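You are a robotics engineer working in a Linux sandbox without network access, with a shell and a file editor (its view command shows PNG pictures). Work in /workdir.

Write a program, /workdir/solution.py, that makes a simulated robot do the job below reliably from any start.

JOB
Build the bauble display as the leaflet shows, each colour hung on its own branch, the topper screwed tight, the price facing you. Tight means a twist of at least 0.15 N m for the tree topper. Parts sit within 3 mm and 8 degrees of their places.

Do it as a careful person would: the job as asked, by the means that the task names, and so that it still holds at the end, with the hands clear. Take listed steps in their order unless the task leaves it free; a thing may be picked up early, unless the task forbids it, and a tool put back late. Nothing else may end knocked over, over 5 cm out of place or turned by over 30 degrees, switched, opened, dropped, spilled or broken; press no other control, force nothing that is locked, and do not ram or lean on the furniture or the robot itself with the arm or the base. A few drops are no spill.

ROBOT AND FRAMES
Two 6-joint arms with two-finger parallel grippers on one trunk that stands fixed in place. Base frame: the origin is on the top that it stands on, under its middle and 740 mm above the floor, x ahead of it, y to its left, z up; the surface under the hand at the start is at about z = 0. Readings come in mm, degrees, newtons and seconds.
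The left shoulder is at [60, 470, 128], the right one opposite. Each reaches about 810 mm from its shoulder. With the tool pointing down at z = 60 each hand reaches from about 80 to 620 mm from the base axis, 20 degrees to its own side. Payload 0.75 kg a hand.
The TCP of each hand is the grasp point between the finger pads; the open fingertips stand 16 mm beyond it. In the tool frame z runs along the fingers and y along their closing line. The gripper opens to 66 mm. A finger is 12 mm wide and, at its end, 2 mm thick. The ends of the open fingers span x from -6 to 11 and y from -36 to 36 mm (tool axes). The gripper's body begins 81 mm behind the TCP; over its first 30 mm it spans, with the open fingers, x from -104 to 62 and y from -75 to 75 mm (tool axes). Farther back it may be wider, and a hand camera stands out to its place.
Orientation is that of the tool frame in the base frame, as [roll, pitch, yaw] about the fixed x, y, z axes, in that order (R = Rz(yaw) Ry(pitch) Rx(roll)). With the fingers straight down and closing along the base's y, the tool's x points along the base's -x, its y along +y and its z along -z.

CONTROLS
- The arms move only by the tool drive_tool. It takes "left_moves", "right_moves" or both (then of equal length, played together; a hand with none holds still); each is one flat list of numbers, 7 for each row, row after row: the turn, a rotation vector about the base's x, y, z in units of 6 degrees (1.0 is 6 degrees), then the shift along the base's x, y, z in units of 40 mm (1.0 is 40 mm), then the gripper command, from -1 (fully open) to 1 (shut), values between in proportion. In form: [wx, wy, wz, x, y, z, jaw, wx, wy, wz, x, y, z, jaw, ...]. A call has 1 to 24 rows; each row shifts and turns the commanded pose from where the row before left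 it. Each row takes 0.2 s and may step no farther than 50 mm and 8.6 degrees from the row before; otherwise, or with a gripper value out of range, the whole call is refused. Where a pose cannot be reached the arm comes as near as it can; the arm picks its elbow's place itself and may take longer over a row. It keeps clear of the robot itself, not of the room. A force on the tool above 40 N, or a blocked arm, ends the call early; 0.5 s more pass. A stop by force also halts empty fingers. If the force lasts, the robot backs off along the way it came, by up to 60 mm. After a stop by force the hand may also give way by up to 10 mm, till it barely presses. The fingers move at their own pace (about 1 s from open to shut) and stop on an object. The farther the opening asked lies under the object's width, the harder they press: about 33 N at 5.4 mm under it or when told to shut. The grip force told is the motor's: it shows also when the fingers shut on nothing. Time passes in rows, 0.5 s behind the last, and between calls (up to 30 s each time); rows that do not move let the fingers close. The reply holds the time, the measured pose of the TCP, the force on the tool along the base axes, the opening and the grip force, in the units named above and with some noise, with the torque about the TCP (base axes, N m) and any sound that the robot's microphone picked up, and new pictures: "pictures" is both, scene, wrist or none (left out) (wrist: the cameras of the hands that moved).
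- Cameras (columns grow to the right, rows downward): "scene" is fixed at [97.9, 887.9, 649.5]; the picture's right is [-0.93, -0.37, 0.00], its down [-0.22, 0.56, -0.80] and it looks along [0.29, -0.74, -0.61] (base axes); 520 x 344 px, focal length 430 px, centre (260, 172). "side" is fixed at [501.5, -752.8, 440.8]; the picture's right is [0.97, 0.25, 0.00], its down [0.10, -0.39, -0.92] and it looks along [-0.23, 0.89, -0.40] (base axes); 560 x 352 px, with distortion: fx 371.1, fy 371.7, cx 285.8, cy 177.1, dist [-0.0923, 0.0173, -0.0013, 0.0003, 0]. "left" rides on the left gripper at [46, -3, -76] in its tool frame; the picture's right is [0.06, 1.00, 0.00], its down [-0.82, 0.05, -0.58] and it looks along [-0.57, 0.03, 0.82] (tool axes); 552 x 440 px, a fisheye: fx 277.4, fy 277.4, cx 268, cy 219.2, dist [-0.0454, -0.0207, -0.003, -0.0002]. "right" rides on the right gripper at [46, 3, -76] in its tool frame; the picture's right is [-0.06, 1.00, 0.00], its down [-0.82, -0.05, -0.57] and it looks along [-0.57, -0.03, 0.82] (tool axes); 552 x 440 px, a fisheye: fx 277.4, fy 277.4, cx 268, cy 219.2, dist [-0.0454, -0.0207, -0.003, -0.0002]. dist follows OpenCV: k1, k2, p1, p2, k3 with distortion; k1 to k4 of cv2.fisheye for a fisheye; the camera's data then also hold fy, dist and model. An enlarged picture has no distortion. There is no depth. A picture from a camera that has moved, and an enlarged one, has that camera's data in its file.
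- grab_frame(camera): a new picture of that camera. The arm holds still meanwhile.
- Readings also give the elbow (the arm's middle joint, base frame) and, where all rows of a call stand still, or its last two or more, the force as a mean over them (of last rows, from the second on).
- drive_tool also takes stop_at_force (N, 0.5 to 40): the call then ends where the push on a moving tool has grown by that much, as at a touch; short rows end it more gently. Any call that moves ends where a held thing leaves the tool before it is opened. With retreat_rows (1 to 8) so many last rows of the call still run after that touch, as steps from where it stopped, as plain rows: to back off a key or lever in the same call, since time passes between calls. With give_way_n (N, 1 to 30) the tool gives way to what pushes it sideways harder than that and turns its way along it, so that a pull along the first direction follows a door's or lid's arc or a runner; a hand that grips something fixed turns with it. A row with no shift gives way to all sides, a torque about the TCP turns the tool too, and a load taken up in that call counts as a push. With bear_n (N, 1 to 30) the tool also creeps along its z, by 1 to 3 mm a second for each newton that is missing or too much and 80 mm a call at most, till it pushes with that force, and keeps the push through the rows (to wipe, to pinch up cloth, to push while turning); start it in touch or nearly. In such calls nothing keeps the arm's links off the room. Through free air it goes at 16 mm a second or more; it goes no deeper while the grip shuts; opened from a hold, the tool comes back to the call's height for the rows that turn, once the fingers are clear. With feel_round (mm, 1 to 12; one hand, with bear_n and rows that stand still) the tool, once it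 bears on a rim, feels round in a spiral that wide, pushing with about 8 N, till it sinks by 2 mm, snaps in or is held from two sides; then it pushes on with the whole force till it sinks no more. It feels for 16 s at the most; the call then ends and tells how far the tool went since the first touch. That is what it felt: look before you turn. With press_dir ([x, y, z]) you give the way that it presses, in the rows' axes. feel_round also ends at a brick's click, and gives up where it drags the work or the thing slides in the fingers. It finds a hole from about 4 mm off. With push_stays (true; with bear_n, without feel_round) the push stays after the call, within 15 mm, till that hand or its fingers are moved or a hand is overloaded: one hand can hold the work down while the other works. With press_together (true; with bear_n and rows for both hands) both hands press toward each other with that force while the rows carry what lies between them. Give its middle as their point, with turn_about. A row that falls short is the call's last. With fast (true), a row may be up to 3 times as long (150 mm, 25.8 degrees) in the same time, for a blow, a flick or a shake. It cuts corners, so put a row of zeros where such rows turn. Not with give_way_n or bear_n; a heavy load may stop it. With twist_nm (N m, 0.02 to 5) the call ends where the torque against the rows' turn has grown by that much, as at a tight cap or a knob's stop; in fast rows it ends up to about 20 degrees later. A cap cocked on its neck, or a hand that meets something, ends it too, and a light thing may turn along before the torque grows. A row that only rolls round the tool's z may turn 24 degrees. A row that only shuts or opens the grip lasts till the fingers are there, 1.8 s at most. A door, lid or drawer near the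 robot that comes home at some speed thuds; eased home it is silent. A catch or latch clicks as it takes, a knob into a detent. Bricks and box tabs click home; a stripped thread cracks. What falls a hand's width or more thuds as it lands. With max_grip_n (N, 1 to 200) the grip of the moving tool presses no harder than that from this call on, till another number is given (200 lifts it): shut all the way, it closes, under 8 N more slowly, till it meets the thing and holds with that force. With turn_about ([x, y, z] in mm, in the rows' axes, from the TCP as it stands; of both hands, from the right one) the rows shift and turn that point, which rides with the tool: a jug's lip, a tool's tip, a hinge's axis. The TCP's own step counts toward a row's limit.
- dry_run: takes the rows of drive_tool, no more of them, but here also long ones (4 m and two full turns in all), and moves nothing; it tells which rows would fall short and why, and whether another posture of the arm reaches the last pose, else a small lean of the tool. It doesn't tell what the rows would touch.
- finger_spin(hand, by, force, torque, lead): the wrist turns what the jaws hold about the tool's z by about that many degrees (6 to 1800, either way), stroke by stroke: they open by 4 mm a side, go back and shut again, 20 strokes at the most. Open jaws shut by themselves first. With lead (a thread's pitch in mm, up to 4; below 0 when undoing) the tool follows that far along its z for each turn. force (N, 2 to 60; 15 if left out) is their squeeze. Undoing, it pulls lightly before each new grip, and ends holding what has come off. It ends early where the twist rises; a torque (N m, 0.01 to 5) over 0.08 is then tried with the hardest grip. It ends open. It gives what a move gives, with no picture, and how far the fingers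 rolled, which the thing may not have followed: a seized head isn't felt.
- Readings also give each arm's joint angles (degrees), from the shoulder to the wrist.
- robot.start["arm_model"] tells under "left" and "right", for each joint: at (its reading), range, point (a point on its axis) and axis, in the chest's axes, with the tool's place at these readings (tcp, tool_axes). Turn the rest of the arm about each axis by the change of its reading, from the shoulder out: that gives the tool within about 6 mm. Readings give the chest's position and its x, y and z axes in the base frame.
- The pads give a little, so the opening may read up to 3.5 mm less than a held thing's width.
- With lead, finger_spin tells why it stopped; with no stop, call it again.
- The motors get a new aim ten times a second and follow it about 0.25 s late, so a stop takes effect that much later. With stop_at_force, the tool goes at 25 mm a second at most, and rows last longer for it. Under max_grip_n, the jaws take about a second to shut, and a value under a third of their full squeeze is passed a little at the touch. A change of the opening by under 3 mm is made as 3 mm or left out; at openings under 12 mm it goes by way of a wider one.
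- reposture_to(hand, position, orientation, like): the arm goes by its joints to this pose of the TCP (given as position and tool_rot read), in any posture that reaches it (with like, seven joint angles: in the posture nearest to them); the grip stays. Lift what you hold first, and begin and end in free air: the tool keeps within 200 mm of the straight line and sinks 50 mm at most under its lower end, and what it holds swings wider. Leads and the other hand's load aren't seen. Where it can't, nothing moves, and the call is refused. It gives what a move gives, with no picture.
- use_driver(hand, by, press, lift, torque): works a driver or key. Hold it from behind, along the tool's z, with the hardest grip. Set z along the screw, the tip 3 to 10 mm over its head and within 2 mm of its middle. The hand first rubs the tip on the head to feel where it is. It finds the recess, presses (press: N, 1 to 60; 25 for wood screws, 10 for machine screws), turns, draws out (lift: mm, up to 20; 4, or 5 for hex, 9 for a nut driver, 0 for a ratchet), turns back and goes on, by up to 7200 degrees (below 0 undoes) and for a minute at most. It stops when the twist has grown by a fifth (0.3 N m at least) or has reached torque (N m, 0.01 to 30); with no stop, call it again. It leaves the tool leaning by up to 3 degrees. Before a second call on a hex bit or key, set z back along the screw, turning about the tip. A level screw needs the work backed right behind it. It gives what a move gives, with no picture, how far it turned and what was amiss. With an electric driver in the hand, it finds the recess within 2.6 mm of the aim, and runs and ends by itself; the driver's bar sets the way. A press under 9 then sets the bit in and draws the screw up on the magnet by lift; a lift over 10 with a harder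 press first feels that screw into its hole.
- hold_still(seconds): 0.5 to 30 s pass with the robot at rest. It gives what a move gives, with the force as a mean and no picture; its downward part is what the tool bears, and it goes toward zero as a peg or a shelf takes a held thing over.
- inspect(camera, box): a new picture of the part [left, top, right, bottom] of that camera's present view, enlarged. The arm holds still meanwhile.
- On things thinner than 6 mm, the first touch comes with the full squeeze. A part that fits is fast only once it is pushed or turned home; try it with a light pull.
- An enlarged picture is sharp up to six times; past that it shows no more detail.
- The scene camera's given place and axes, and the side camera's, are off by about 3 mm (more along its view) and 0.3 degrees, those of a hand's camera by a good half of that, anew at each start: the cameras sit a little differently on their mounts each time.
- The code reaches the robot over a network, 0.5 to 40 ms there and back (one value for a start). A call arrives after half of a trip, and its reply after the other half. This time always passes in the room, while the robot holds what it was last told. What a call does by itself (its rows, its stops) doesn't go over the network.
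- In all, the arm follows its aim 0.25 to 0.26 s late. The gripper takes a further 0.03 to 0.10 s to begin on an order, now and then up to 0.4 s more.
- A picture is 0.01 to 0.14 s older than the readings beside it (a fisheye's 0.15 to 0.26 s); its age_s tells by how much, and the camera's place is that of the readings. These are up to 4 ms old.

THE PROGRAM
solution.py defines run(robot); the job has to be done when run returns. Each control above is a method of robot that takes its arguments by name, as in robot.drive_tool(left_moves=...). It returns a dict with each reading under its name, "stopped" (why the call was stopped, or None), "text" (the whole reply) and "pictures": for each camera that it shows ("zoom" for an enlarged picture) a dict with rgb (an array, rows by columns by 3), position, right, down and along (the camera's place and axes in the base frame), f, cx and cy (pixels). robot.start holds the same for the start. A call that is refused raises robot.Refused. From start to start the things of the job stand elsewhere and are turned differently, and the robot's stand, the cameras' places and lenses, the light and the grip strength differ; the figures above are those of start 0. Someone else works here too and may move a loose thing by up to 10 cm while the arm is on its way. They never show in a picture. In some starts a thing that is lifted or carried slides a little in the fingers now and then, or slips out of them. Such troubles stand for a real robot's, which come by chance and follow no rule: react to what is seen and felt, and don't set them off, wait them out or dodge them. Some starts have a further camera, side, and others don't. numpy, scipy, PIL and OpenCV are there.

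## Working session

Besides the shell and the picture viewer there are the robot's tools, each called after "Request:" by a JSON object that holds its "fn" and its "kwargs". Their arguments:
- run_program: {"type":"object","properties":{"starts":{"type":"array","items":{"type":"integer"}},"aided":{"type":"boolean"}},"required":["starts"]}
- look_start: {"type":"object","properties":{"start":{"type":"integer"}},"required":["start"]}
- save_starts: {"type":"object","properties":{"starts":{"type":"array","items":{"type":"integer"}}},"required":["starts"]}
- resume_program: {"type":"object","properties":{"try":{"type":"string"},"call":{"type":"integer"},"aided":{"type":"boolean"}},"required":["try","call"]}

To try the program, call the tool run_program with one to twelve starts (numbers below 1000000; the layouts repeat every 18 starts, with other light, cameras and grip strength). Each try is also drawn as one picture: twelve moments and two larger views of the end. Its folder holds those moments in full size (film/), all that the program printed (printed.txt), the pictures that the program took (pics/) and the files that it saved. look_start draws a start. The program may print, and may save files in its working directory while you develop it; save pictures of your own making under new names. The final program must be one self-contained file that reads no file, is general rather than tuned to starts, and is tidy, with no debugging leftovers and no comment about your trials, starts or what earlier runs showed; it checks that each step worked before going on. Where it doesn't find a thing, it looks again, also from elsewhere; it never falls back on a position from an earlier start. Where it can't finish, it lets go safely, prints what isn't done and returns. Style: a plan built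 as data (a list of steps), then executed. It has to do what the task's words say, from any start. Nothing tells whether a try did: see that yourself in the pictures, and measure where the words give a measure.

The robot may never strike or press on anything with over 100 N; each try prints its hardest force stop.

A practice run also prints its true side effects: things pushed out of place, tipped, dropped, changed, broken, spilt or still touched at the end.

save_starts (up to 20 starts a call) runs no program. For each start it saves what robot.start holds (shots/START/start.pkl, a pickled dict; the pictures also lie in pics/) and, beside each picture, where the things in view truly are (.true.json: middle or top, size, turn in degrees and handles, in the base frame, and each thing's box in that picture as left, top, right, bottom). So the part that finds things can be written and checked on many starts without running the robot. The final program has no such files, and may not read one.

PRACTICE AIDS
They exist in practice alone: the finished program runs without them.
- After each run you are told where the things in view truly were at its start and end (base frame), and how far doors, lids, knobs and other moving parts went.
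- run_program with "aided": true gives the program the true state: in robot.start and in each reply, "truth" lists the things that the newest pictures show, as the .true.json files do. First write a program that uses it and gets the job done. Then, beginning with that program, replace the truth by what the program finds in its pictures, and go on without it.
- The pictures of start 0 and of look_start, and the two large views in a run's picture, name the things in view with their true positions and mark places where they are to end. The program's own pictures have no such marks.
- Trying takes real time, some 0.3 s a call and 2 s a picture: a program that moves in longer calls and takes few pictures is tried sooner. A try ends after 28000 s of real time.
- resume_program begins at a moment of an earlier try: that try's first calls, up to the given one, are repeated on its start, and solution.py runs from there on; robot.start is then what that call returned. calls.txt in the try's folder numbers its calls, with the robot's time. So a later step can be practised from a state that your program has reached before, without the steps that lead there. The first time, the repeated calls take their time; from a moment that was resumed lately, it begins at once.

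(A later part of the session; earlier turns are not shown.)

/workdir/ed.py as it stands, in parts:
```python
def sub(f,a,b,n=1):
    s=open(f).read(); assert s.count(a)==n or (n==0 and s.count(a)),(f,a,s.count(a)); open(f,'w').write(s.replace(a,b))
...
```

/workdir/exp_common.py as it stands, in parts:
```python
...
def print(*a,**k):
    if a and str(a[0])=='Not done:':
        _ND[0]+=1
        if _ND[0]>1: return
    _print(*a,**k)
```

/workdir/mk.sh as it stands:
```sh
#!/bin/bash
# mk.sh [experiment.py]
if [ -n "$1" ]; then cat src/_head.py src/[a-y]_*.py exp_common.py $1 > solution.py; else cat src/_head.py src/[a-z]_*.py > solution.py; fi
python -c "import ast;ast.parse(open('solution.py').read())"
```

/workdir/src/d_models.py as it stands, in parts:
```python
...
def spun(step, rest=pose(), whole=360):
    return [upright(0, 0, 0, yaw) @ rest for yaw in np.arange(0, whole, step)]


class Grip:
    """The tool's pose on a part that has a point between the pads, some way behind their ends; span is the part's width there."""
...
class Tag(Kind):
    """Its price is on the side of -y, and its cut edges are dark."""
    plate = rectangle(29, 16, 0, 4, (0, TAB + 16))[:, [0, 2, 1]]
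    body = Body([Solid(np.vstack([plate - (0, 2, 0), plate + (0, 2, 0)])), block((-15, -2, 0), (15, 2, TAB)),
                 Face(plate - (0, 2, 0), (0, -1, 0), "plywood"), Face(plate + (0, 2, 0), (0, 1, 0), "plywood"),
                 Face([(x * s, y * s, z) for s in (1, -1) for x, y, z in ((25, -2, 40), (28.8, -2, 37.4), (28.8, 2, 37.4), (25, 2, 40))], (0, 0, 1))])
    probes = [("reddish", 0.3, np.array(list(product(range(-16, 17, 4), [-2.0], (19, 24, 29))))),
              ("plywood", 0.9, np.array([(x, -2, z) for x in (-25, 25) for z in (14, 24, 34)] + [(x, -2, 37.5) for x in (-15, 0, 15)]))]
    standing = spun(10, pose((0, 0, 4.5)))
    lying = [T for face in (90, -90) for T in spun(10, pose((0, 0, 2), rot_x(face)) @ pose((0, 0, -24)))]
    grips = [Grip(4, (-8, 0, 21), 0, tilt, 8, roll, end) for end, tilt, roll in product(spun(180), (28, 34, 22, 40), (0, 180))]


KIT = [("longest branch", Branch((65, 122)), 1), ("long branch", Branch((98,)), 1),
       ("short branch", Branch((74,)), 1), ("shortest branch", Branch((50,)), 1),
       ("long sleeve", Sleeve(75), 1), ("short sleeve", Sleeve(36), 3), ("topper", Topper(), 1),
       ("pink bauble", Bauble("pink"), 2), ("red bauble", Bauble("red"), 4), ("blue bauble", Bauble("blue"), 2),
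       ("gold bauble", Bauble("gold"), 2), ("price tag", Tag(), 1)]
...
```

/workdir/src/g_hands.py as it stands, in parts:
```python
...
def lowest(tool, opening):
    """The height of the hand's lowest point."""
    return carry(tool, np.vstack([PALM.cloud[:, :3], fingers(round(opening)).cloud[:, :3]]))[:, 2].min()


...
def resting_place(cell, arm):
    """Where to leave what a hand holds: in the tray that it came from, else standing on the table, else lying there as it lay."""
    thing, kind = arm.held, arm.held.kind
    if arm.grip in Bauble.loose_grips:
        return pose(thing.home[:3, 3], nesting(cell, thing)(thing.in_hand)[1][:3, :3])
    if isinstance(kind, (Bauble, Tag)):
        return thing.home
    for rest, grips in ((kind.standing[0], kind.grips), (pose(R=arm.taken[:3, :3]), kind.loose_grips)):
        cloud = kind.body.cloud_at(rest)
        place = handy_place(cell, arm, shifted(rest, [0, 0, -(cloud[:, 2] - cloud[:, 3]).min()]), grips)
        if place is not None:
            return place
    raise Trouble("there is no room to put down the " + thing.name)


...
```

Request:
{"fn": "resume_program", "kwargs": {"try": "045_start2786", "call": 491}}

```text
start 2786: the program ran to its end; ended at 1801 s after 776 calls; force stops 0; side effects: none; picture: runs/046_start2786/film.png
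truly, at the start (base frame, mm): marble base middle [359.0, 119.0, 141.0], turned -90.0 degrees; long sleeve middle [419.0, 18.0, 38.0], turned -65.0 degrees; longest branch middle [439.0, -246.0, 7.0], turned -2.0 degrees; hooked bauble middle [259.0, 470.0, 47.0], turned -87.0 degrees; hooked bauble middle [323.0, 414.0, 47.0], turned -87.0 degrees; hooked bauble middle [326.0, 354.0, 47.0], turned -87.0 degrees; hooked bauble middle [439.0, 481.0, 47.0], turned -87.0 degrees; short sleeve middle [185.0, 202.0, 18.0], turned -129.0 degrees; long branch middle [309.0, -175.0, 7.0], turned 5.0 degrees; hooked bauble middle [267.0, 351.0, 47.0], turned -87.0 degrees; hooked bauble middle [379.0, 478.0, 47.0], turned -87.0 degrees; short sleeve middle [177.0, 125.0, 18.0], turned -90.0 degrees; short branch middle [347.0, -105.0, 7.0], turned 1.0 degrees; hooked bauble middle [319.0, 474.0, 47.0], turned -87.0 degrees; hooked bauble middle [386.0, 358.0, 47.0], turned -87.0 degrees; short sleeve middle [261.0, 257.0, 18.0], turned -127.0 degrees
truly, at the end (base frame, mm): marble base middle [359.0, 119.0, 141.0], turned -90.0 degrees; long sleeve middle [359.0, 119.0, 68.0], turned -91.0 degrees; longest branch middle [360.0, 119.0, 112.0], turned 90.0 degrees; hooked bauble middle [259.0, 470.0, 47.0], turned -87.0 degrees; hooked bauble middle [323.0, 414.0, 47.0], turned -87.0 degrees; hooked bauble middle [326.0, 354.0, 47.0], turned -87.0 degrees; hooked bauble middle [439.0, 481.0, 47.0], turned -87.0 degrees; short sleeve middle [359.0, 119.0, 187.0], turned -4.0 degrees; long branch middle [360.0, 119.0, 162.0], turned -1.0 degrees; hooked bauble middle [267.0, 351.0, 47.0], turned -87.0 degrees; hooked bauble middle [379.0, 478.0, 47.0], turned -87.0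 degrees; short sleeve middle [360.0, 119.0, 237.0], turned -39.0 degrees; short branch middle [360.0, 119.0, 212.0], turned -93.0 degrees; hooked bauble middle [319.0, 474.0, 47.0], turned -87.0 degrees; hooked bauble middle [386.0, 358.0, 47.0], turned -87.0 degrees; short sleeve middle [360.0, 119.0, 137.0], turned -163.0 degrees
slide on the second short sleeve: the short sleeve has slipped out of the left hand
slide on the short branch: the short branch has slipped out of the left hand
slide on the third short sleeve: the short sleeve has slipped out of the left hand
slide on the shortest branch, crosswise: the shortest branch has slipped out of the right hand
set the topper on the stud: the topper has slipped out of the left hand
```

```bash
cd /workdir && export OMP_NUM_THREADS=1 OPENBLAS_NUM_THREADS=1; grep -E "DROP|FOUND|study|dry|BLOCK|STOP" runs/046_start2786/notes.txt | cut -c1-90; cp -r src src_ctx10c; python - <<'E'
from ed import *
f='src/d_models.py'
sub(f,'''(28, 34, 22, 40), (0, 180))]
''','''(28, 34, 22, 40), (0, 180))]
    loose_grips = [Grip(58, (0, 0, 28), 90, tilt, -2.6, roll, end) for end, tilt, roll in product(spun(180), (35, 45, 55), (0, 180))]
    lying_grips = [Grip(58, (0, 0, 24), 90, tilt, depth, roll, end)
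                   for end, (tilt, depth), roll in product(spun(180), ((65, -0.5), (90, 1.5), (115, -0.5)), (0, 180))]
''')
sub('src/g_hands.py','    if isinstance(kind, (Bauble, Tag)):','    if isinstance(kind, (Bauble, Tag)) and arm.grip in kind.grips:')
E
sed -i "1s/.*/RES=('040_start2786','ready'); UPTO=1; SEED=6/; 2s/.*/WHICH=lambda t:True/" drop.py && ./mk.sh drop.py; grep "mark ready$" runs/040_start2786/notes.txt; python - <<'E'
from off import *
k=KIT[-1][1]
print([round(lowest(k.lying[0]@g.tool,66),1) for g in k.loose_grips+k.lying_grips])
E
```

```text
510 DROP short sleeve [210.2 223.3 84.4]
531 FOUND short sleeve [187.9 238.8 6.7] 89.7
537 study pic11,12 [187.3 239.1 9.9] 89.4
554 dry l short sleeve [170.0 190.0] -114 89
625 DROP short branch [340.0 -81.8 83.5]
649 FOUND short branch [338.8 -78.8 7.0] 0.0
705 DROP short sleeve [222.3 159.3 97.3]
727 FOUND short sleeve [209.0 262.7 9.5] 90.4
733 study pic47,48 [208.1 262.4 10.8] 91.8
751 dry l short sleeve [170.0 220.0] 168 90
820 dry r shortest branch [320.0 -200.0] -60 0
823 DROP shortest branch [324.5 -194.9 42.7]
879 FOUND shortest branch [361.8 -177.8 7.2] 0.0
895 dry r shortest branch [320.0 -200.0] 120 0
963 DROP topper [192.8 115.1 82.3]
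985 FOUND topper [126.9 165.3 10.6] 79.4
991 study pic97,98 [126.3 165.0 12.3] 78.5
69 == mark ready
[np.float64(-143.5), np.float64(-183.5), np.float64(-170.0), np.float64(-197.4), np.float64(-191.2), np.float64(-213.4), np.float64(-14.2), np.float64(-0.7), np.float64(0.0), np.float64(0.2), np.float64(1.0), np.float64(1.2), np.float64(-204.6), np.float64(-221.0), np.float64(-212.5), np.float64(-212.5), np.float64(-221.0), np.float64(-204.6), np.float64(0.2), np.float64(0.3), np.float64(0.5), np.float64(0.5), np.float64(0.3), np.float64(0.2)]
```

Request:
{"fn": "resume_program", "kwargs": {"try": "040_start2786", "call": 69}}

```text
start 2786: the program ran to its end; ended at 835 s after 525 calls; force stops 0; side effects: none; picture: runs/047_start2786/film.png
truly, at the start (base frame, mm): marble base middle [359.0, 119.0, 141.0], turned -90.0 degrees; long sleeve middle [419.0, 18.0, 38.0], turned -65.0 degrees; longest branch middle [439.0, -246.0, 7.0], turned -2.0 degrees; hooked bauble middle [259.0, 470.0, 47.0], turned -87.0 degrees; hooked bauble middle [323.0, 414.0, 47.0], turned -87.0 degrees; hooked bauble middle [326.0, 354.0, 47.0], turned -87.0 degrees; hooked bauble middle [439.0, 481.0, 47.0], turned -87.0 degrees; short sleeve middle [185.0, 202.0, 18.0], turned -129.0 degrees; long branch middle [309.0, -175.0, 7.0], turned 5.0 degrees; hooked bauble middle [267.0, 351.0, 47.0], turned -87.0 degrees; hooked bauble middle [379.0, 478.0, 47.0], turned -87.0 degrees; short sleeve middle [177.0, 125.0, 18.0], turned -90.0 degrees; short branch middle [347.0, -105.0, 7.0], turned 1.0 degrees; hooked bauble middle [319.0, 474.0, 47.0], turned -87.0 degrees; hooked bauble middle [386.0, 358.0, 47.0], turned -87.0 degrees; short sleeve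 middle [261.0, 257.0, 18.0], turned -127.0 degrees
truly, at the end (base frame, mm): marble base middle [359.0, 119.0, 141.0], turned -90.0 degrees; long sleeve middle [419.0, 18.0, 38.0], turned -65.0 degrees; longest branch middle [439.0, -246.0, 7.0], turned -2.0 degrees; hooked bauble middle [259.0, 470.0, 47.0], turned -87.0 degrees; hooked bauble middle [323.0, 414.0, 47.0], turned -87.0 degrees; hooked bauble middle [326.0, 354.0, 47.0], turned -87.0 degrees; hooked bauble middle [439.0, 481.0, 47.0], turned -87.0 degrees; short sleeve middle [185.0, 202.0, 18.0], turned -129.0 degrees; long branch middle [309.0, -175.0, 7.0], turned 5.0 degrees; hooked bauble middle [267.0, 351.0, 47.0], turned -87.0 degrees; hooked bauble middle [379.0, 478.0, 47.0], turned -87.0 degrees; short sleeve middle [177.0, 125.0, 18.0], turned -90.0 degrees; short branch middle [347.0, -105.0, 7.0], turned 1.0 degrees; hooked bauble middle [319.0, 474.0, 47.0], turned -87.0 degrees; hooked bauble middle [386.0, 358.0, 47.0], turned -87.0 degrees; short sleeve middle [261.0, 257.0, 18.0], turned -127.0 degrees
stand the price tag in the base, facing the robot: the price tag has slipped out of the left hand
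stand the price tag in the base, facing the robot: the left hand does not get hold of the price tag
stand the price tag in the base, facing the robot: the left hand does not get hold of the price tag
stand the price tag in the base, facing the robot: the left hand does not get hold of the price tag
stand the price tag in the base, facing the robot: the left hand does not get hold of the price tag
stand the price tag in the base, facing the robot: the left hand does not get hold of the price tag
Stopped: it has gone wrong too often
Not done: stand the price tag in the base, facing the robot
```

```bash
cd /workdir && ls && wc -l src/*.py && diff -r src src_ctx10c
```

```text
cal_006_start0.pkl
cal_006_start13.pkl
cal_006_start5.pkl
dev.py
drop.py
dry.out
dry.py
dryd
e1.py
e10.py
e11.py
e2.py
e3.py
e4.py
e5.py
e6.py
e7.py
e8.py
e9.py
ed.py
exp_common.py
full.py
g.py
kin.py
lay.py
layouts.pkl
lib0.py
mk.sh
mock.py
mos.py
notes.txt
nt.sh
off.py
ov.py
ov2.py
p.py
pics
pl.py
res.py
runs
sheet.py
shots
solution.py
src
src_ctx10a
src_ctx10b
src_ctx10c
src_ctx7a
src_ctx8a
src_ctx9a
src_ctx9b
start0
t1.py
t10.py
t11.py
t12.py
t13.py
t14.py
t15.py
t16.py
t17.py
t18.py
t19.py
t2.py
t20.py
t21.py
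t22.py
t23.py
t24.py
t25.py
t26.py
t27.py
t28.py
t3.py
t30.py
t31.py
t32.py
t33.py
t34.py
t35.py
t36.py
t4.py
t40.py
t41.py
t42.py
t43.py
t44.py
t45.py
t46.py
t47.py
t48.py
t49.py
t5.py
t50.py
t51.py
t52.py
t53.py
t54.py
t55.py
t56.py
t57.py
t58.py
t59.py
t6.py
t60.py
t61.py
t62.py
t63.py
t64.py
t65.py
t66.py
t67.py
t68.py
t69.py
t7.py
t70.py
t71.py
t72.py
t73.py
t74.py
t75.py
t76.py
t77.py
t8.py
t9.py
trail036.pkl
upto.py
v
zs.py
    10 src/_head.py
   255 src/a_geom.py
   113 src/b_kin.py
   300 src/c_vision.py
   232 src/d_models.py
   308 src/e_arm.py
   285 src/f_cell.py
   236 src/g_hands.py
   148 src/h_post.py
    77 src/i_tag.py
    87 src/j_topper.py
   145 src/k_bauble.py
   102 src/y_plan.py
     4 src/z_run.py
  2302 total
diff -r src/d_models.py src_ctx10c/d_models.py
154,156d153
<     loose_grips = [Grip(58, (0, 0, 28), 90, tilt, -2.6, roll, end) for end, tilt, roll in product(spun(180), (35, 45, 55), (0, 180))]
<     lying_grips = [Grip(58, (0, 0, 24), 90, tilt, depth, roll, end)
<                    for end, (tilt, depth), roll in product(spun(180), ((65, -0.5), (90, 1.5), (115, -0.5)), (0, 180))]
diff -r src/g_hands.py src_ctx10c/g_hands.py
180c180
<     if isinstance(kind, (Bauble, Tag)) and arm.grip in kind.grips:
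---
>     if isinstance(kind, (Bauble, Tag)):
```

```bash
cd /workdir && ls runs/047_start2786 && tail -60 runs/047_start2786/notes.txt && cat drop.py
```

```text
calls.txt
film
film.png
log.pkl
notes.txt
pics
pics.pkl
printed.txt
solution.py
states.pkl
330 match price tag pic50 sup 0.61/414 [1.3 -0.4 -4.4 -0.5 0.3 -0.1]
335 take price tag [-1.2 0.2 0.4] 28.8
341 FOUND price tag [396.5 275.7 4.4] 0.0
344 match price tag pic52 sup 0.32/408 [-6.9 -3.0 -2.4 -0.2 -0.2 -0.3]
348 FOUND price tag [396.3 276.1 4.4] 0.0
352 match price tag pic54 sup 0.20/402 [3.5 -1.9 -1.6 -0.3 0.0 -0.5]
358 FOUND price tag [396.6 277.9 4.5] 0.0
363 match price tag pic56 sup 0.55/408 [-0.6 -0.6 0.8 -1.3 -1.0 -0.5]
368 match price tag pic57 sup 0.62/413 [1.3 -0.7 -4.3 -0.4 0.3 -0.1]
373 take price tag [-0.9 0.2 -0.1] 28.8
379 FOUND price tag [397.1 278.9 4.4] 0.0
382 match price tag pic59 sup 0.34/403 [-5.6 1.9 -2.0 -0.5 -0.2 -0.6]
387 match price tag pic60 sup 0.34/412 [1.7 -0.4 -3.2 -0.4 -0.7 -0.4]
392 take price tag [-1.0 -1.1 -0.4] 0.0
397 FOUND price tag [397.7 281.1 4.5] 0.0
397 TROUBLE the left hand does not get hold of the price tag
399 base in sup 0.72/145 [359.6 112.9] -90.6
402 view base pic63 sup 0.96/339 [-0.1 -0.0 0.1 -0.1 0.0 0.0]
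405 match price tag pic64 sup 0.54/408 [-0.4 -0.5 0.6 -1.2 -1.1 -0.5]
410 match price tag pic65 sup 0.58/413 [1.1 -0.7 -3.6 -0.5 0.3 -0.1]
415 take price tag [0.3 1.4 -0.1] 28.8
421 FOUND price tag [397.5 280.6 4.4] 0.0
425 match price tag pic67 sup 0.32/408 [-6.2 -2.9 -2.3 -0.2 -0.2 -0.3]
429 FOUND price tag [397.3 280.8 4.4] 0.0
433 match price tag pic69 sup 0.20/402 [3.5 -1.7 -1.6 -0.3 0.0 -0.5]
439 FOUND price tag [397.6 280.6 4.4] 0.0
444 match price tag pic71 sup 0.55/407 [-0.7 -3.4 0.6 0.2 -1.3 -0.2]
449 match price tag pic72 sup 0.60/413 [1.0 -0.1 -3.6 0.2 0.2 -0.0]
454 take price tag [-2.2 1.2 -1.0] 29.0
460 FOUND price tag [397.1 277.7 4.4] 0.0
464 match price tag pic74 sup 0.34/403 [-5.7 1.6 -2.2 -0.5 -0.2 -0.7]
469 match price tag pic75 sup 0.34/412 [1.9 -0.5 -3.1 -0.4 -0.7 -0.4]
474 take price tag [-1.6 0.2 -0.6] 0.0
479 FOUND price tag [397.0 277.7 4.4] 0.0
483 match price tag pic77 sup 0.21/398 [3.2 -2.2 -1.6 -0.3 0.0 -0.7]
489 FOUND price tag [397.4 277.6 4.4] 0.0
489 TROUBLE the left hand does not get hold of the price tag
491 base in sup 0.74/144 [361.0 118.4] -90.3
494 view base pic80 sup 0.96/342 [0.1 -0.1 -0.0 -0.1 -0.0 -0.0]
497 match price tag pic81 sup 0.33/409 [-6.2 1.6 -2.1 -0.5 -0.2 -0.7]
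502 match price tag pic82 sup 0.34/408 [2.0 -0.4 -3.0 -0.4 -0.7 -0.4]
507 take price tag [-0.4 -0.4 -0.7] 0.0
512 FOUND price tag [397.0 277.1 4.4] 0.0
517 match price tag pic84 sup 0.55/407 [-0.7 -3.3 0.4 0.1 -1.5 -0.2]
522 match price tag pic85 sup 0.58/413 [0.9 -0.3 -3.1 0.2 0.2 0.0]
527 take price tag [-0.7 0.9 -1.1] 28.8
533 FOUND price tag [396.7 274.2 4.4] 0.0
537 match price tag pic87 sup 0.20/402 [3.3 -2.2 -1.7 -0.3 0.1 -0.6]
543 FOUND price tag [397.1 273.5 4.4] 0.0
547 match price tag pic89 sup 0.20/396 [2.9 -1.8 -1.7 -0.3 0.1 -0.4]
553 FOUND price tag [397.0 275.7 4.4] 0.0
557 match price tag pic91 sup 0.55/408 [-0.3 -0.7 0.8 -1.2 -1.1 -0.7]
562 match price tag pic92 sup 0.63/413 [1.3 -0.4 -4.4 -0.5 0.4 -0.1]
567 take price tag [-2.7 0.2 -0.8] 29.0
573 FOUND price tag [398.0 278.5 4.4] 0.0
577 match price tag pic94 sup 0.33/409 [-5.5 0.7 -2.2 -0.5 -0.2 -0.9]
582 match price tag pic95 sup 0.34/408 [1.6 -0.2 -2.9 -0.4 -0.6 -0.3]
587 take price tag [-0.3 0.1 -0.3] 0.0
592 FOUND price tag [398.0 279.3 4.4] 0.0
592 TROUBLE the left hand does not get hold of the price tag
RES=('040_start2786','ready'); UPTO=1; SEED=6
WHICH=lambda t:True
DROPPED=set(); ARMED=[0]; DICE=np.random.default_rng(SEED)
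_tr=Arm.travel; _dr=Arm.drive
def _drop(s):
    DROPPED.add(s.held); ARMED[0]=0; note('DROP',s.held.name,(s.tool@s.held.in_hand)[:3,3])
    s.opening=s.grip.opening; _dr(s,[],3); s.opening=0; _dr(s,[],1); _dr(s,[],3)
def travel(s,tool,room):
    ARMED[0]=bool(s.held and WHICH(s.held) and s.held not in DROPPED)
    _tr(s,tool,room)
    if ARMED[0]: _drop(s)
def drive(s,aims,rest=0,**o):
    if ARMED[0] and len(aims)>3 and DICE.random()<0.6:
        _dr(s,aims[:DICE.integers(2,len(aims))]); _drop(s)
    return _dr(s,aims,rest,**o)
Arm.travel=travel; Arm.drive=drive
def run(robot):
    robot=Rec(robot)
    try:
        if RES:
            c=restore(robot,*RES); n=0 if RES[1]=='ready' else int(RES[1][1:])
            for t in c.things: t.home=t.place if t.home is None else t.home
        else: c,n=Cell(robot),0
        del PLAN[UPTO:]
        build(c,list(PLAN[n:]))
    except Exception: print(traceback.format_exc()[-700:])
    finally: save(robot)
_lo=Cell.loose
Cell.loose=lambda s,n:[t for t in _lo(s,n) if t in DROPPED] or _lo(s,n)
```

```bash
cd /workdir && cat src/_head.py src/a_geom.py src/b_kin.py
```

```text
from collections import namedtuple
from functools import lru_cache
from itertools import islice, product

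import cv2
import numpy as np
from scipy.optimize import least_squares
from scipy.spatial import ConvexHull
from scipy.spatial.transform import Rotation

# ---------------------------------------------------------------- poses

def turn(vector):
    """Rotation matrix of a rotation vector in degrees."""
    return cv2.Rodrigues(np.radians(np.asarray(vector, float)))[0]


def turn_vector(R):
    return np.degrees(Rotation.from_matrix(R).as_rotvec())


def rot_x(a):
    return turn([a, 0, 0])


def rot_y(a):
    return turn([0, a, 0])


def rot_z(a):
    return turn([0, 0, a])


def pose(p=(0, 0, 0), R=None):
    T = np.eye(4)
    T[:3, 3] = p
    if R is not None:
        T[:3, :3] = R
    return T


def upright(x, y, z=0.0, yaw=0.0):
    return pose((x, y, z), rot_z(yaw))


def inverse(T):
    return pose(-T[:3, :3].T @ T[:3, 3], T[:3, :3].T)


def carry(T, points):
    return np.asarray(points, float) @ T[:3, :3].T + T[:3, 3]


def shifted(T, d):
    return pose(T[:3, 3] + d, T[:3, :3])


def nudged(T, d):
    """T shifted by d[:3] and turned by d[3:] about its own origin, in the outer axes."""
    return pose(T[:3, 3] + d[:3], turn(d[3:]) @ T[:3, :3])


def difference(A, B):
    """The nudge that takes B to A."""
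    return np.r_[A[:3, 3] - B[:3, 3], turn_vector(A[:3, :3] @ B[:3, :3].T)]


def play(place, pivot, sizes):
    """The covariance of a pose that may shift along, and turn about, the axes of a pivot by some sizes."""
    R = pivot[:3, :3]
    B = np.block([[R, np.radians(np.cross(R.T, place[:3, 3] - pivot[:3, 3]).T)], [np.zeros((3, 3)), R]]) * sizes
    return B @ B.T


def heading(v):
    return float(np.degrees(np.arctan2(v[1], v[0])))


def wrap(a, period=360.0):
    return (a + period / 2) % period - period / 2


def unit(v):
    v = np.asarray(v, float)
    return v / (np.linalg.norm(v, axis=-1, keepdims=True) + 1e-12)


def lean(T):
    """Degrees between the z axis of T and the vertical."""
    return float(np.degrees(np.arccos(np.clip(T[2, 2], -1, 1))))


def pointing(azimuth, tilt):
    """Tool axes with the fingers tilted from straight down toward an azimuth, closing level."""
    return rot_z(azimuth) @ rot_y(180 - tilt)


# ---------------------------------------------------------------- shapes
# Every shape gives its outline as seen from an eye, what it hides, distances to it, and a cloud.

def along_edges(a, b, spacing):
    """Points spread over the segments a-b, and the segment that each belongs to."""
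    counts = np.maximum(1, np.round(np.linalg.norm(b - a, axis=1) / spacing)).astype(int)
    index = np.repeat(np.arange(len(a)), counts)
    step = np.arange(len(index)) - np.repeat(np.cumsum(counts) - counts, counts)
    return a[index] + ((step + 0.5) / counts[index])[:, None] * (b - a)[index], index


class Solid:
    """The convex hull of some points."""

    def __init__(self, points, material=None, creases=True):
        self.material, self.creases = material, creases
        self.corners = np.asarray(points, float)
        hull = ConvexHull(self.corners)
        self.planes = np.unique(np.round(hull.equations, 6), axis=0)
        edges = []
        for i, (face, neighbours) in enumerate(zip(hull.simplices, hull.neighbors)):
            for k, j in enumerate(neighbours):
                if j > i and hull.equations[i, :3] @ hull.equations[j, :3] < 0.99999:
                    edges.append((face[k - 1], face[k - 2], i, j))
        a, b, i, j = np.array(edges).T
        self.a, self.b = self.corners[a], self.corners[b]
        self.n1, self.n2 = hull.equations[i, :3], hull.equations[j, :3]

    def outline(self, eye, spacing):
        sight = unit(eye - self.a)
        f1, f2 = (sight * self.n1).sum(1), (sight * self.n2).sum(1)
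        rim = (f1 > 0) != (f2 > 0)
        sharp = (self.n1 * self.n2).sum(1) < 0.6
        keep = rim | (sharp & (np.minimum(f1, f2) > 0.15) & self.creases)
        points, i = along_edges(self.a[keep], self.b[keep], spacing)
        return points, unit(self.b - self.a)[keep][i], unit(self.n1 + self.n2)[keep][i], rim[keep][i]

    def hides(self, eye, points, margin):
        start = self.planes[:, :3] @ eye + self.planes[:, 3] - margin
        slope = (points - eye) @ self.planes[:, :3].T
        t = -start / np.where(np.abs(slope) < 1e-9, 1e-9, slope)
        enter = np.where(slope < 0, t, 0).max(1)
        leave = np.where(slope >= 0, t, 1).min(1)
        return enter < np.minimum(leave, 1)

    def distance(self, points):
        return (points @ self.planes[:, :3].T + self.planes[:, 3]).max(1)

    def cloud(self, spacing):
        points = np.vstack([self.corners, along_edges(self.a, self.b, spacing)[0]])
        points = points[np.unique(np.round(points / (0.7 * spacing)), axis=0, return_index=True)[1]]
        return np.c_[points, np.zeros(len(points))]


class Rod:
    """A capsule from a to b; with a = b, a ball."""

    def __init__(self, a, b, radius, material=None):
        self.a, self.b = np.asarray(a, float), np.asarray(b, float)
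        self.radius, self.material = radius, material
        self.length = np.linalg.norm(self.b - self.a)

    def outline(self, eye, spacing):
        if self.length > 0:
            axis = unit(self.b - self.a)
            centres = along_edges(self.a[None], self.b[None], spacing)[0]
            toward = eye - self.a - axis * ((eye - self.a) @ axis)
            side = unit(np.cross(axis, toward))
            across = np.repeat([side, -side], len(centres), axis=0)
            centres = np.vstack([centres, centres])
            tangents = np.tile(axis, (len(centres), 1))
        else:
            toward = eye - self.a
            u = unit(np.cross(toward, [0.3, 0.5, 0.8]))
            v = unit(np.cross(toward, u))
            t = np.linspace(0, 2 * np.pi, max(8, int(2 * np.pi * self.radius / spacing)), endpoint=False)[:, None]
            across, tangents, centres = np.cos(t) * u + np.sin(t) * v, np.cos(t) * v - np.sin(t) * u, self.a
        s = min(self.radius / (np.linalg.norm(toward) + 1e-9), 0.99)
        out = across * np.sqrt(1 - s * s) + unit(toward) * s
        return centres + self.radius * out, tangents, out, np.ones(len(out), bool)

    def hides(self, eye, points, margin):
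        ray, axis, gap = points - eye, self.b - self.a, eye - self.a
        rr, ra, aa = (ray * ray).sum(1), ray @ axis, axis @ axis
        s = np.clip((rr * (gap @ axis) - ra * (ray @ gap)) / (rr * aa - ra * ra + 1e-9), 0, 1)
        t = np.clip((s * ra - ray @ gap) / rr, 0, 1)
        return self.distance(eye + t[:, None] * ray) < margin

    def distance(self, points):
        axis = self.b - self.a
        s = np.clip((points - self.a) @ axis / (axis @ axis + 1e-9), 0, 1)
        return np.linalg.norm(points - self.a - s[:, None] * axis, axis=1) - self.radius

    def cloud(self, spacing):
        spine = np.linspace(self.a, self.b, 1 + int(np.ceil(self.length / max(spacing, self.radius / 2))))
        return np.c_[spine, np.full(len(spine), self.radius)]


class Face:
    """The rim of a flat patch or an opening. Its material is what shows inside."""

    def __init__(self, corners, normal, material="dark"):
        self.a = np.asarray(corners, float)
        self.b = np.roll(self.a, -1, axis=0)
        self.normal, self.material = np.asarray(normal, float), material

    def outline(self, eye, spacing):
        keep = unit(eye - self.a) @ self.normal > 0.15
        points, i = along_edges(self.a[keep], self.b[keep], spacing)
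        tangents = unit(self.b - self.a)[keep][i]
        out = np.cross(tangents, self.normal)
        out *= np.sign(((points - self.a.mean(0)) * out).sum(1))[:, None]
        return points, tangents, out, np.ones(len(out), bool)

    def hides(self, eye, points, margin):
        return np.zeros(len(points), bool)

    def distance(self, points):
        return np.full(len(points), np.inf)

    def cloud(self, spacing):
        return np.zeros((0, 4))


class Body:
    """Shapes that move as one. Its cloud is a set of balls (x, y, z, radius) spread over them."""

    def __init__(self, shapes, spacing=5.0):
        self.shapes = shapes
        self.cloud = np.vstack([shape.cloud(spacing) for shape in shapes])
        self.low = (self.cloud[:, :3] - self.cloud[:, 3:]).min(0)
        self.high = (self.cloud[:, :3] + self.cloud[:, 3:]).max(0)

    def cloud_at(self, place):
        return np.c_[carry(place, self.cloud[:, :3]), self.cloud[:, 3]]

    def gap(self, place, cloud, most=40.0):
        """The distance from this body at a place to a cloud, told up to a limit."""
        points, radii = (cloud[:, :3] - place[:3, 3]) @ place[:3, :3], cloud[:, 3]
        near = np.maximum(self.low - points, points - self.high).max(1) - radii < most
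        if not near.any():
            return most
        return min(most, *((shape.distance(points[near]) - radii[near]).min() for shape in self.shapes))


def ring(radius, z, sides=32):
    t = 2 * np.pi * (np.arange(sides) + 0.5) / sides
    return np.c_[radius * np.cos(t), radius * np.sin(t), np.full(sides, z)]


def rectangle(half_x, half_y, z, corner=0.0, centre=(0, 0)):
    t = np.radians([0, 30, 60, 90] if corner else [45])
    arcs = [(sx * (half_x - corner + corner * np.cos(a)), sy * (half_y - corner + corner * np.sin(a)))
            for sx, sy in ((1, 1), (-1, 1), (-1, -1), (1, -1)) for a in t[::sx * sy]]
    return np.c_[np.array(arcs) + centre, np.full(len(arcs), z)]


def block(low, high, material=None):
    return Solid(list(product(*zip(low, high))), material)


def lathe(profile, material=None, sides=32):
    return Solid(np.vstack([ring(r, z, sides) for r, z in profile]), material, creases=False)


def ball(centre, radius, material=None):
    return Rod(centre, centre, radius, material)

# ---------------------------------------------------------------- the arms' geometry

SHOULDER = {"left": np.array([60.0, 470.0, 128.0]), "right": np.array([60.0, -470.0, 128.0])}
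UPPER_ARM, FOREARM, HAND = np.array([59.55, 0.0, 300.0]), 300.0, 199.8
JOINT_LOW = np.array([-170, -98, 25, -168, -100, -168.0])
JOINT_HIGH = np.array([170, 66, 156, 168, 121, 168.0])
TOOL_AXES = rot_y(90)


def chain(side, q):
    """The tool's pose, and a point and an axis for each joint."""
    waist = rot_z(q[0])
    elbow = SHOULDER[side] + waist @ rot_y(q[1]) @ UPPER_ARM
    fore = waist @ rot_y(q[1] + q[2] - 90)
    wrist = elbow + FOREARM * fore[:, 0]
    hand = fore @ rot_x(q[3]) @ rot_y(q[4])
    tool = pose(wrist + HAND * hand[:, 0], hand @ rot_x(q[5]) @ TOOL_AXES)
    points = np.array([SHOULDER[side], SHOULDER[side], elbow, wrist, wrist, wrist])
    axes = np.array([waist[:, 2], waist[:, 1], waist[:, 1], fore[:, 0], hand[:, 1], hand[:, 0]])
    return tool, points, axes


def forward(side, q):
    return chain(side, q)[0]


def jacobian(side, q, point=None):
    """Shift (mm) and turn (degrees) of the tool at a point, for a degree of each joint."""
    tool, points, axes = chain(side, q)
    point = tool[:3, 3] if point is None else point
    return np.vstack([np.radians(np.cross(axes, point - points)).T, axes.T])


def joints_for(side, T, near=None):
    """Joint angles that give a tool pose, or None beyond the arm's length."""
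    w = T[:3, 3] - HAND * T[:3, 2] - SHOULDER[side]
    upper = np.linalg.norm(UPPER_ARM)
    c = (w @ w - upper ** 2 - FOREARM ** 2) / (2 * upper * FOREARM)
    if abs(c) > 1:
        return None
    bend, crank = np.arccos(c), np.arctan2(UPPER_ARM[0], UPPER_ARM[2])
    rise = np.arctan2(w[2], np.hypot(w[0], w[1])) + np.arctan2(FOREARM * np.sin(bend), upper + FOREARM * c)
    arm = [heading(w), 90 - np.degrees(crank + rise), np.degrees(bend + crank)]
    M = (rot_z(arm[0]) @ rot_y(arm[1] + arm[2] - 90)).T @ T[:3, :3] @ TOOL_AXES.T
    wrist = np.degrees([np.arctan2(M[1, 0], -M[2, 0]), np.arccos(np.clip(M[0, 0], -1, 1)), np.arctan2(M[0, 1], M[0, 2])])
    if near is not None:
        ways = [near[3:] + wrap(x - near[3:]) for x in (wrist, wrist * [1, -1, 1] + [180, 0, 180])]
        wrist = min(ways, key=lambda x: np.abs(x - near[3:]).sum())
    return np.r_[arm, wrist]


def to_limits(q):
    """The degrees that are left to the joint nearest to its limit."""
    return -np.inf if q is None else np.minimum(q - JOINT_LOW, JOINT_HIGH - q).min()


def read_joints(side, reply):
    """The joint angles, refined by the finer readings of the tool and the elbow."""
    sign = -1 if side == "left" else 1
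    q = np.array(reply[side + "_joint angles"])[[0, 1, 3, 4, 5, 6]] * [sign, 1, 1, sign, 1, sign]
    read = pose(reply[side + "_position"], Rotation.from_euler("xyz", reply[side + "_tool_rot"], degrees=True).as_matrix())
    tool, points, _ = chain(side, q)
    elbow = jacobian(side, q, points[2])[:3] * [1, 1, 0, 0, 0, 0]
    A = np.vstack([jacobian(side, q), 0.3 * elbow, np.eye(6)])
    b = np.r_[difference(read, tool), 0.3 * (reply[side + "_elbow"] - points[2]), np.zeros(6)]
    return q + np.linalg.lstsq(A, b, rcond=None)[0]


class Trail:
    """How an arm's joints trail their commands: they sag under its weight and lag by their friction.

    A Kalman filter learns an offset and a factor on the friction for each joint, and how far
    the commanded pose has drifted from where it is reckoned to be.
    """
    FRICTION = np.array([0.15, 0.5, 0.45, 0.13, 0.2, 0.19])
    FRICTION_PER_SAG = np.array([0, 0.5, 0.3, 0.3, 0.3, 0])
    SOFTNESS = np.array([[0, 0, 0], [1.1, 0.68, 0.4], [0, 0.33, 0.2], [0, 0, 0.4], [0, 0, 0.5], [0, 0, 0]]) / 300

    def __init__(self, side):
        self.side, self.push = side, np.zeros(6)
        self.state, self.doubt = np.repeat([0.0, 1.0, 0.0], 6), np.zeros((18, 18))
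        self.age(900, 100)

    def age(self, degrees, calls):
        self.doubt = self.doubt + np.diag(np.repeat([5e-5 * degrees, 1e-4 * degrees, 0.04 * calls, 4e-4 * calls], [6, 6, 3, 3]))

    def terms(self, q):
        tool, points, axes = chain(self.side, q)
        links = np.array([points[2] - points[1], points[3] - points[2], tool[:3, 3] - points[3]])
        sag = (self.SOFTNESS * (axes @ np.cross(links, [0, 0, -1]).T)).sum(1)
        J = jacobian(self.side, q)
        drift = np.linalg.solve(J.T @ J + 0.004 * np.eye(6), J.T)
        friction = (self.FRICTION + self.FRICTION_PER_SAG * np.abs(sag)) * self.push
        return sag, np.c_[np.eye(6), np.diag(friction), drift[:, :3], drift[:, 3:] @ tool[:3, :3]]

    def aim(self, q):
        """The pose to command so that the joints, pushed as they are now, come to rest at q."""
        sag, terms = self.terms(q)
        aim = forward(self.side, q - sag + terms[:, :12] @ self.state[:12])
        return shifted(aim, self.state[12:15]) @ pose(R=turn(self.state[15:]))

    def learn(self, q, aim, joints):
        """Takes in that some joints, pushed toward an aim, have come to rest at q."""
        wanted, foreseen = joints_for(self.side, aim, q), joints_for(self.side, self.aim(q), q)
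        if wanted is None or foreseen is None or not joints.any():
            return
        miss, terms = (wanted - foreseen)[joints], self.terms(q)[1][joints]
        noise = np.diag(np.repeat([0.01, 0, 0.25, 0.02], [6, 6, 3, 3]))
        spread = terms @ (self.doubt + noise) @ terms.T
        spread *= max(1, np.sqrt(miss @ np.linalg.solve(spread, miss) / (3 * len(miss))))
        gain = np.linalg.solve(spread, terms @ self.doubt).T
        self.state = self.state + gain @ miss
        self.doubt = self.doubt - gain @ spread @ gain.T
```

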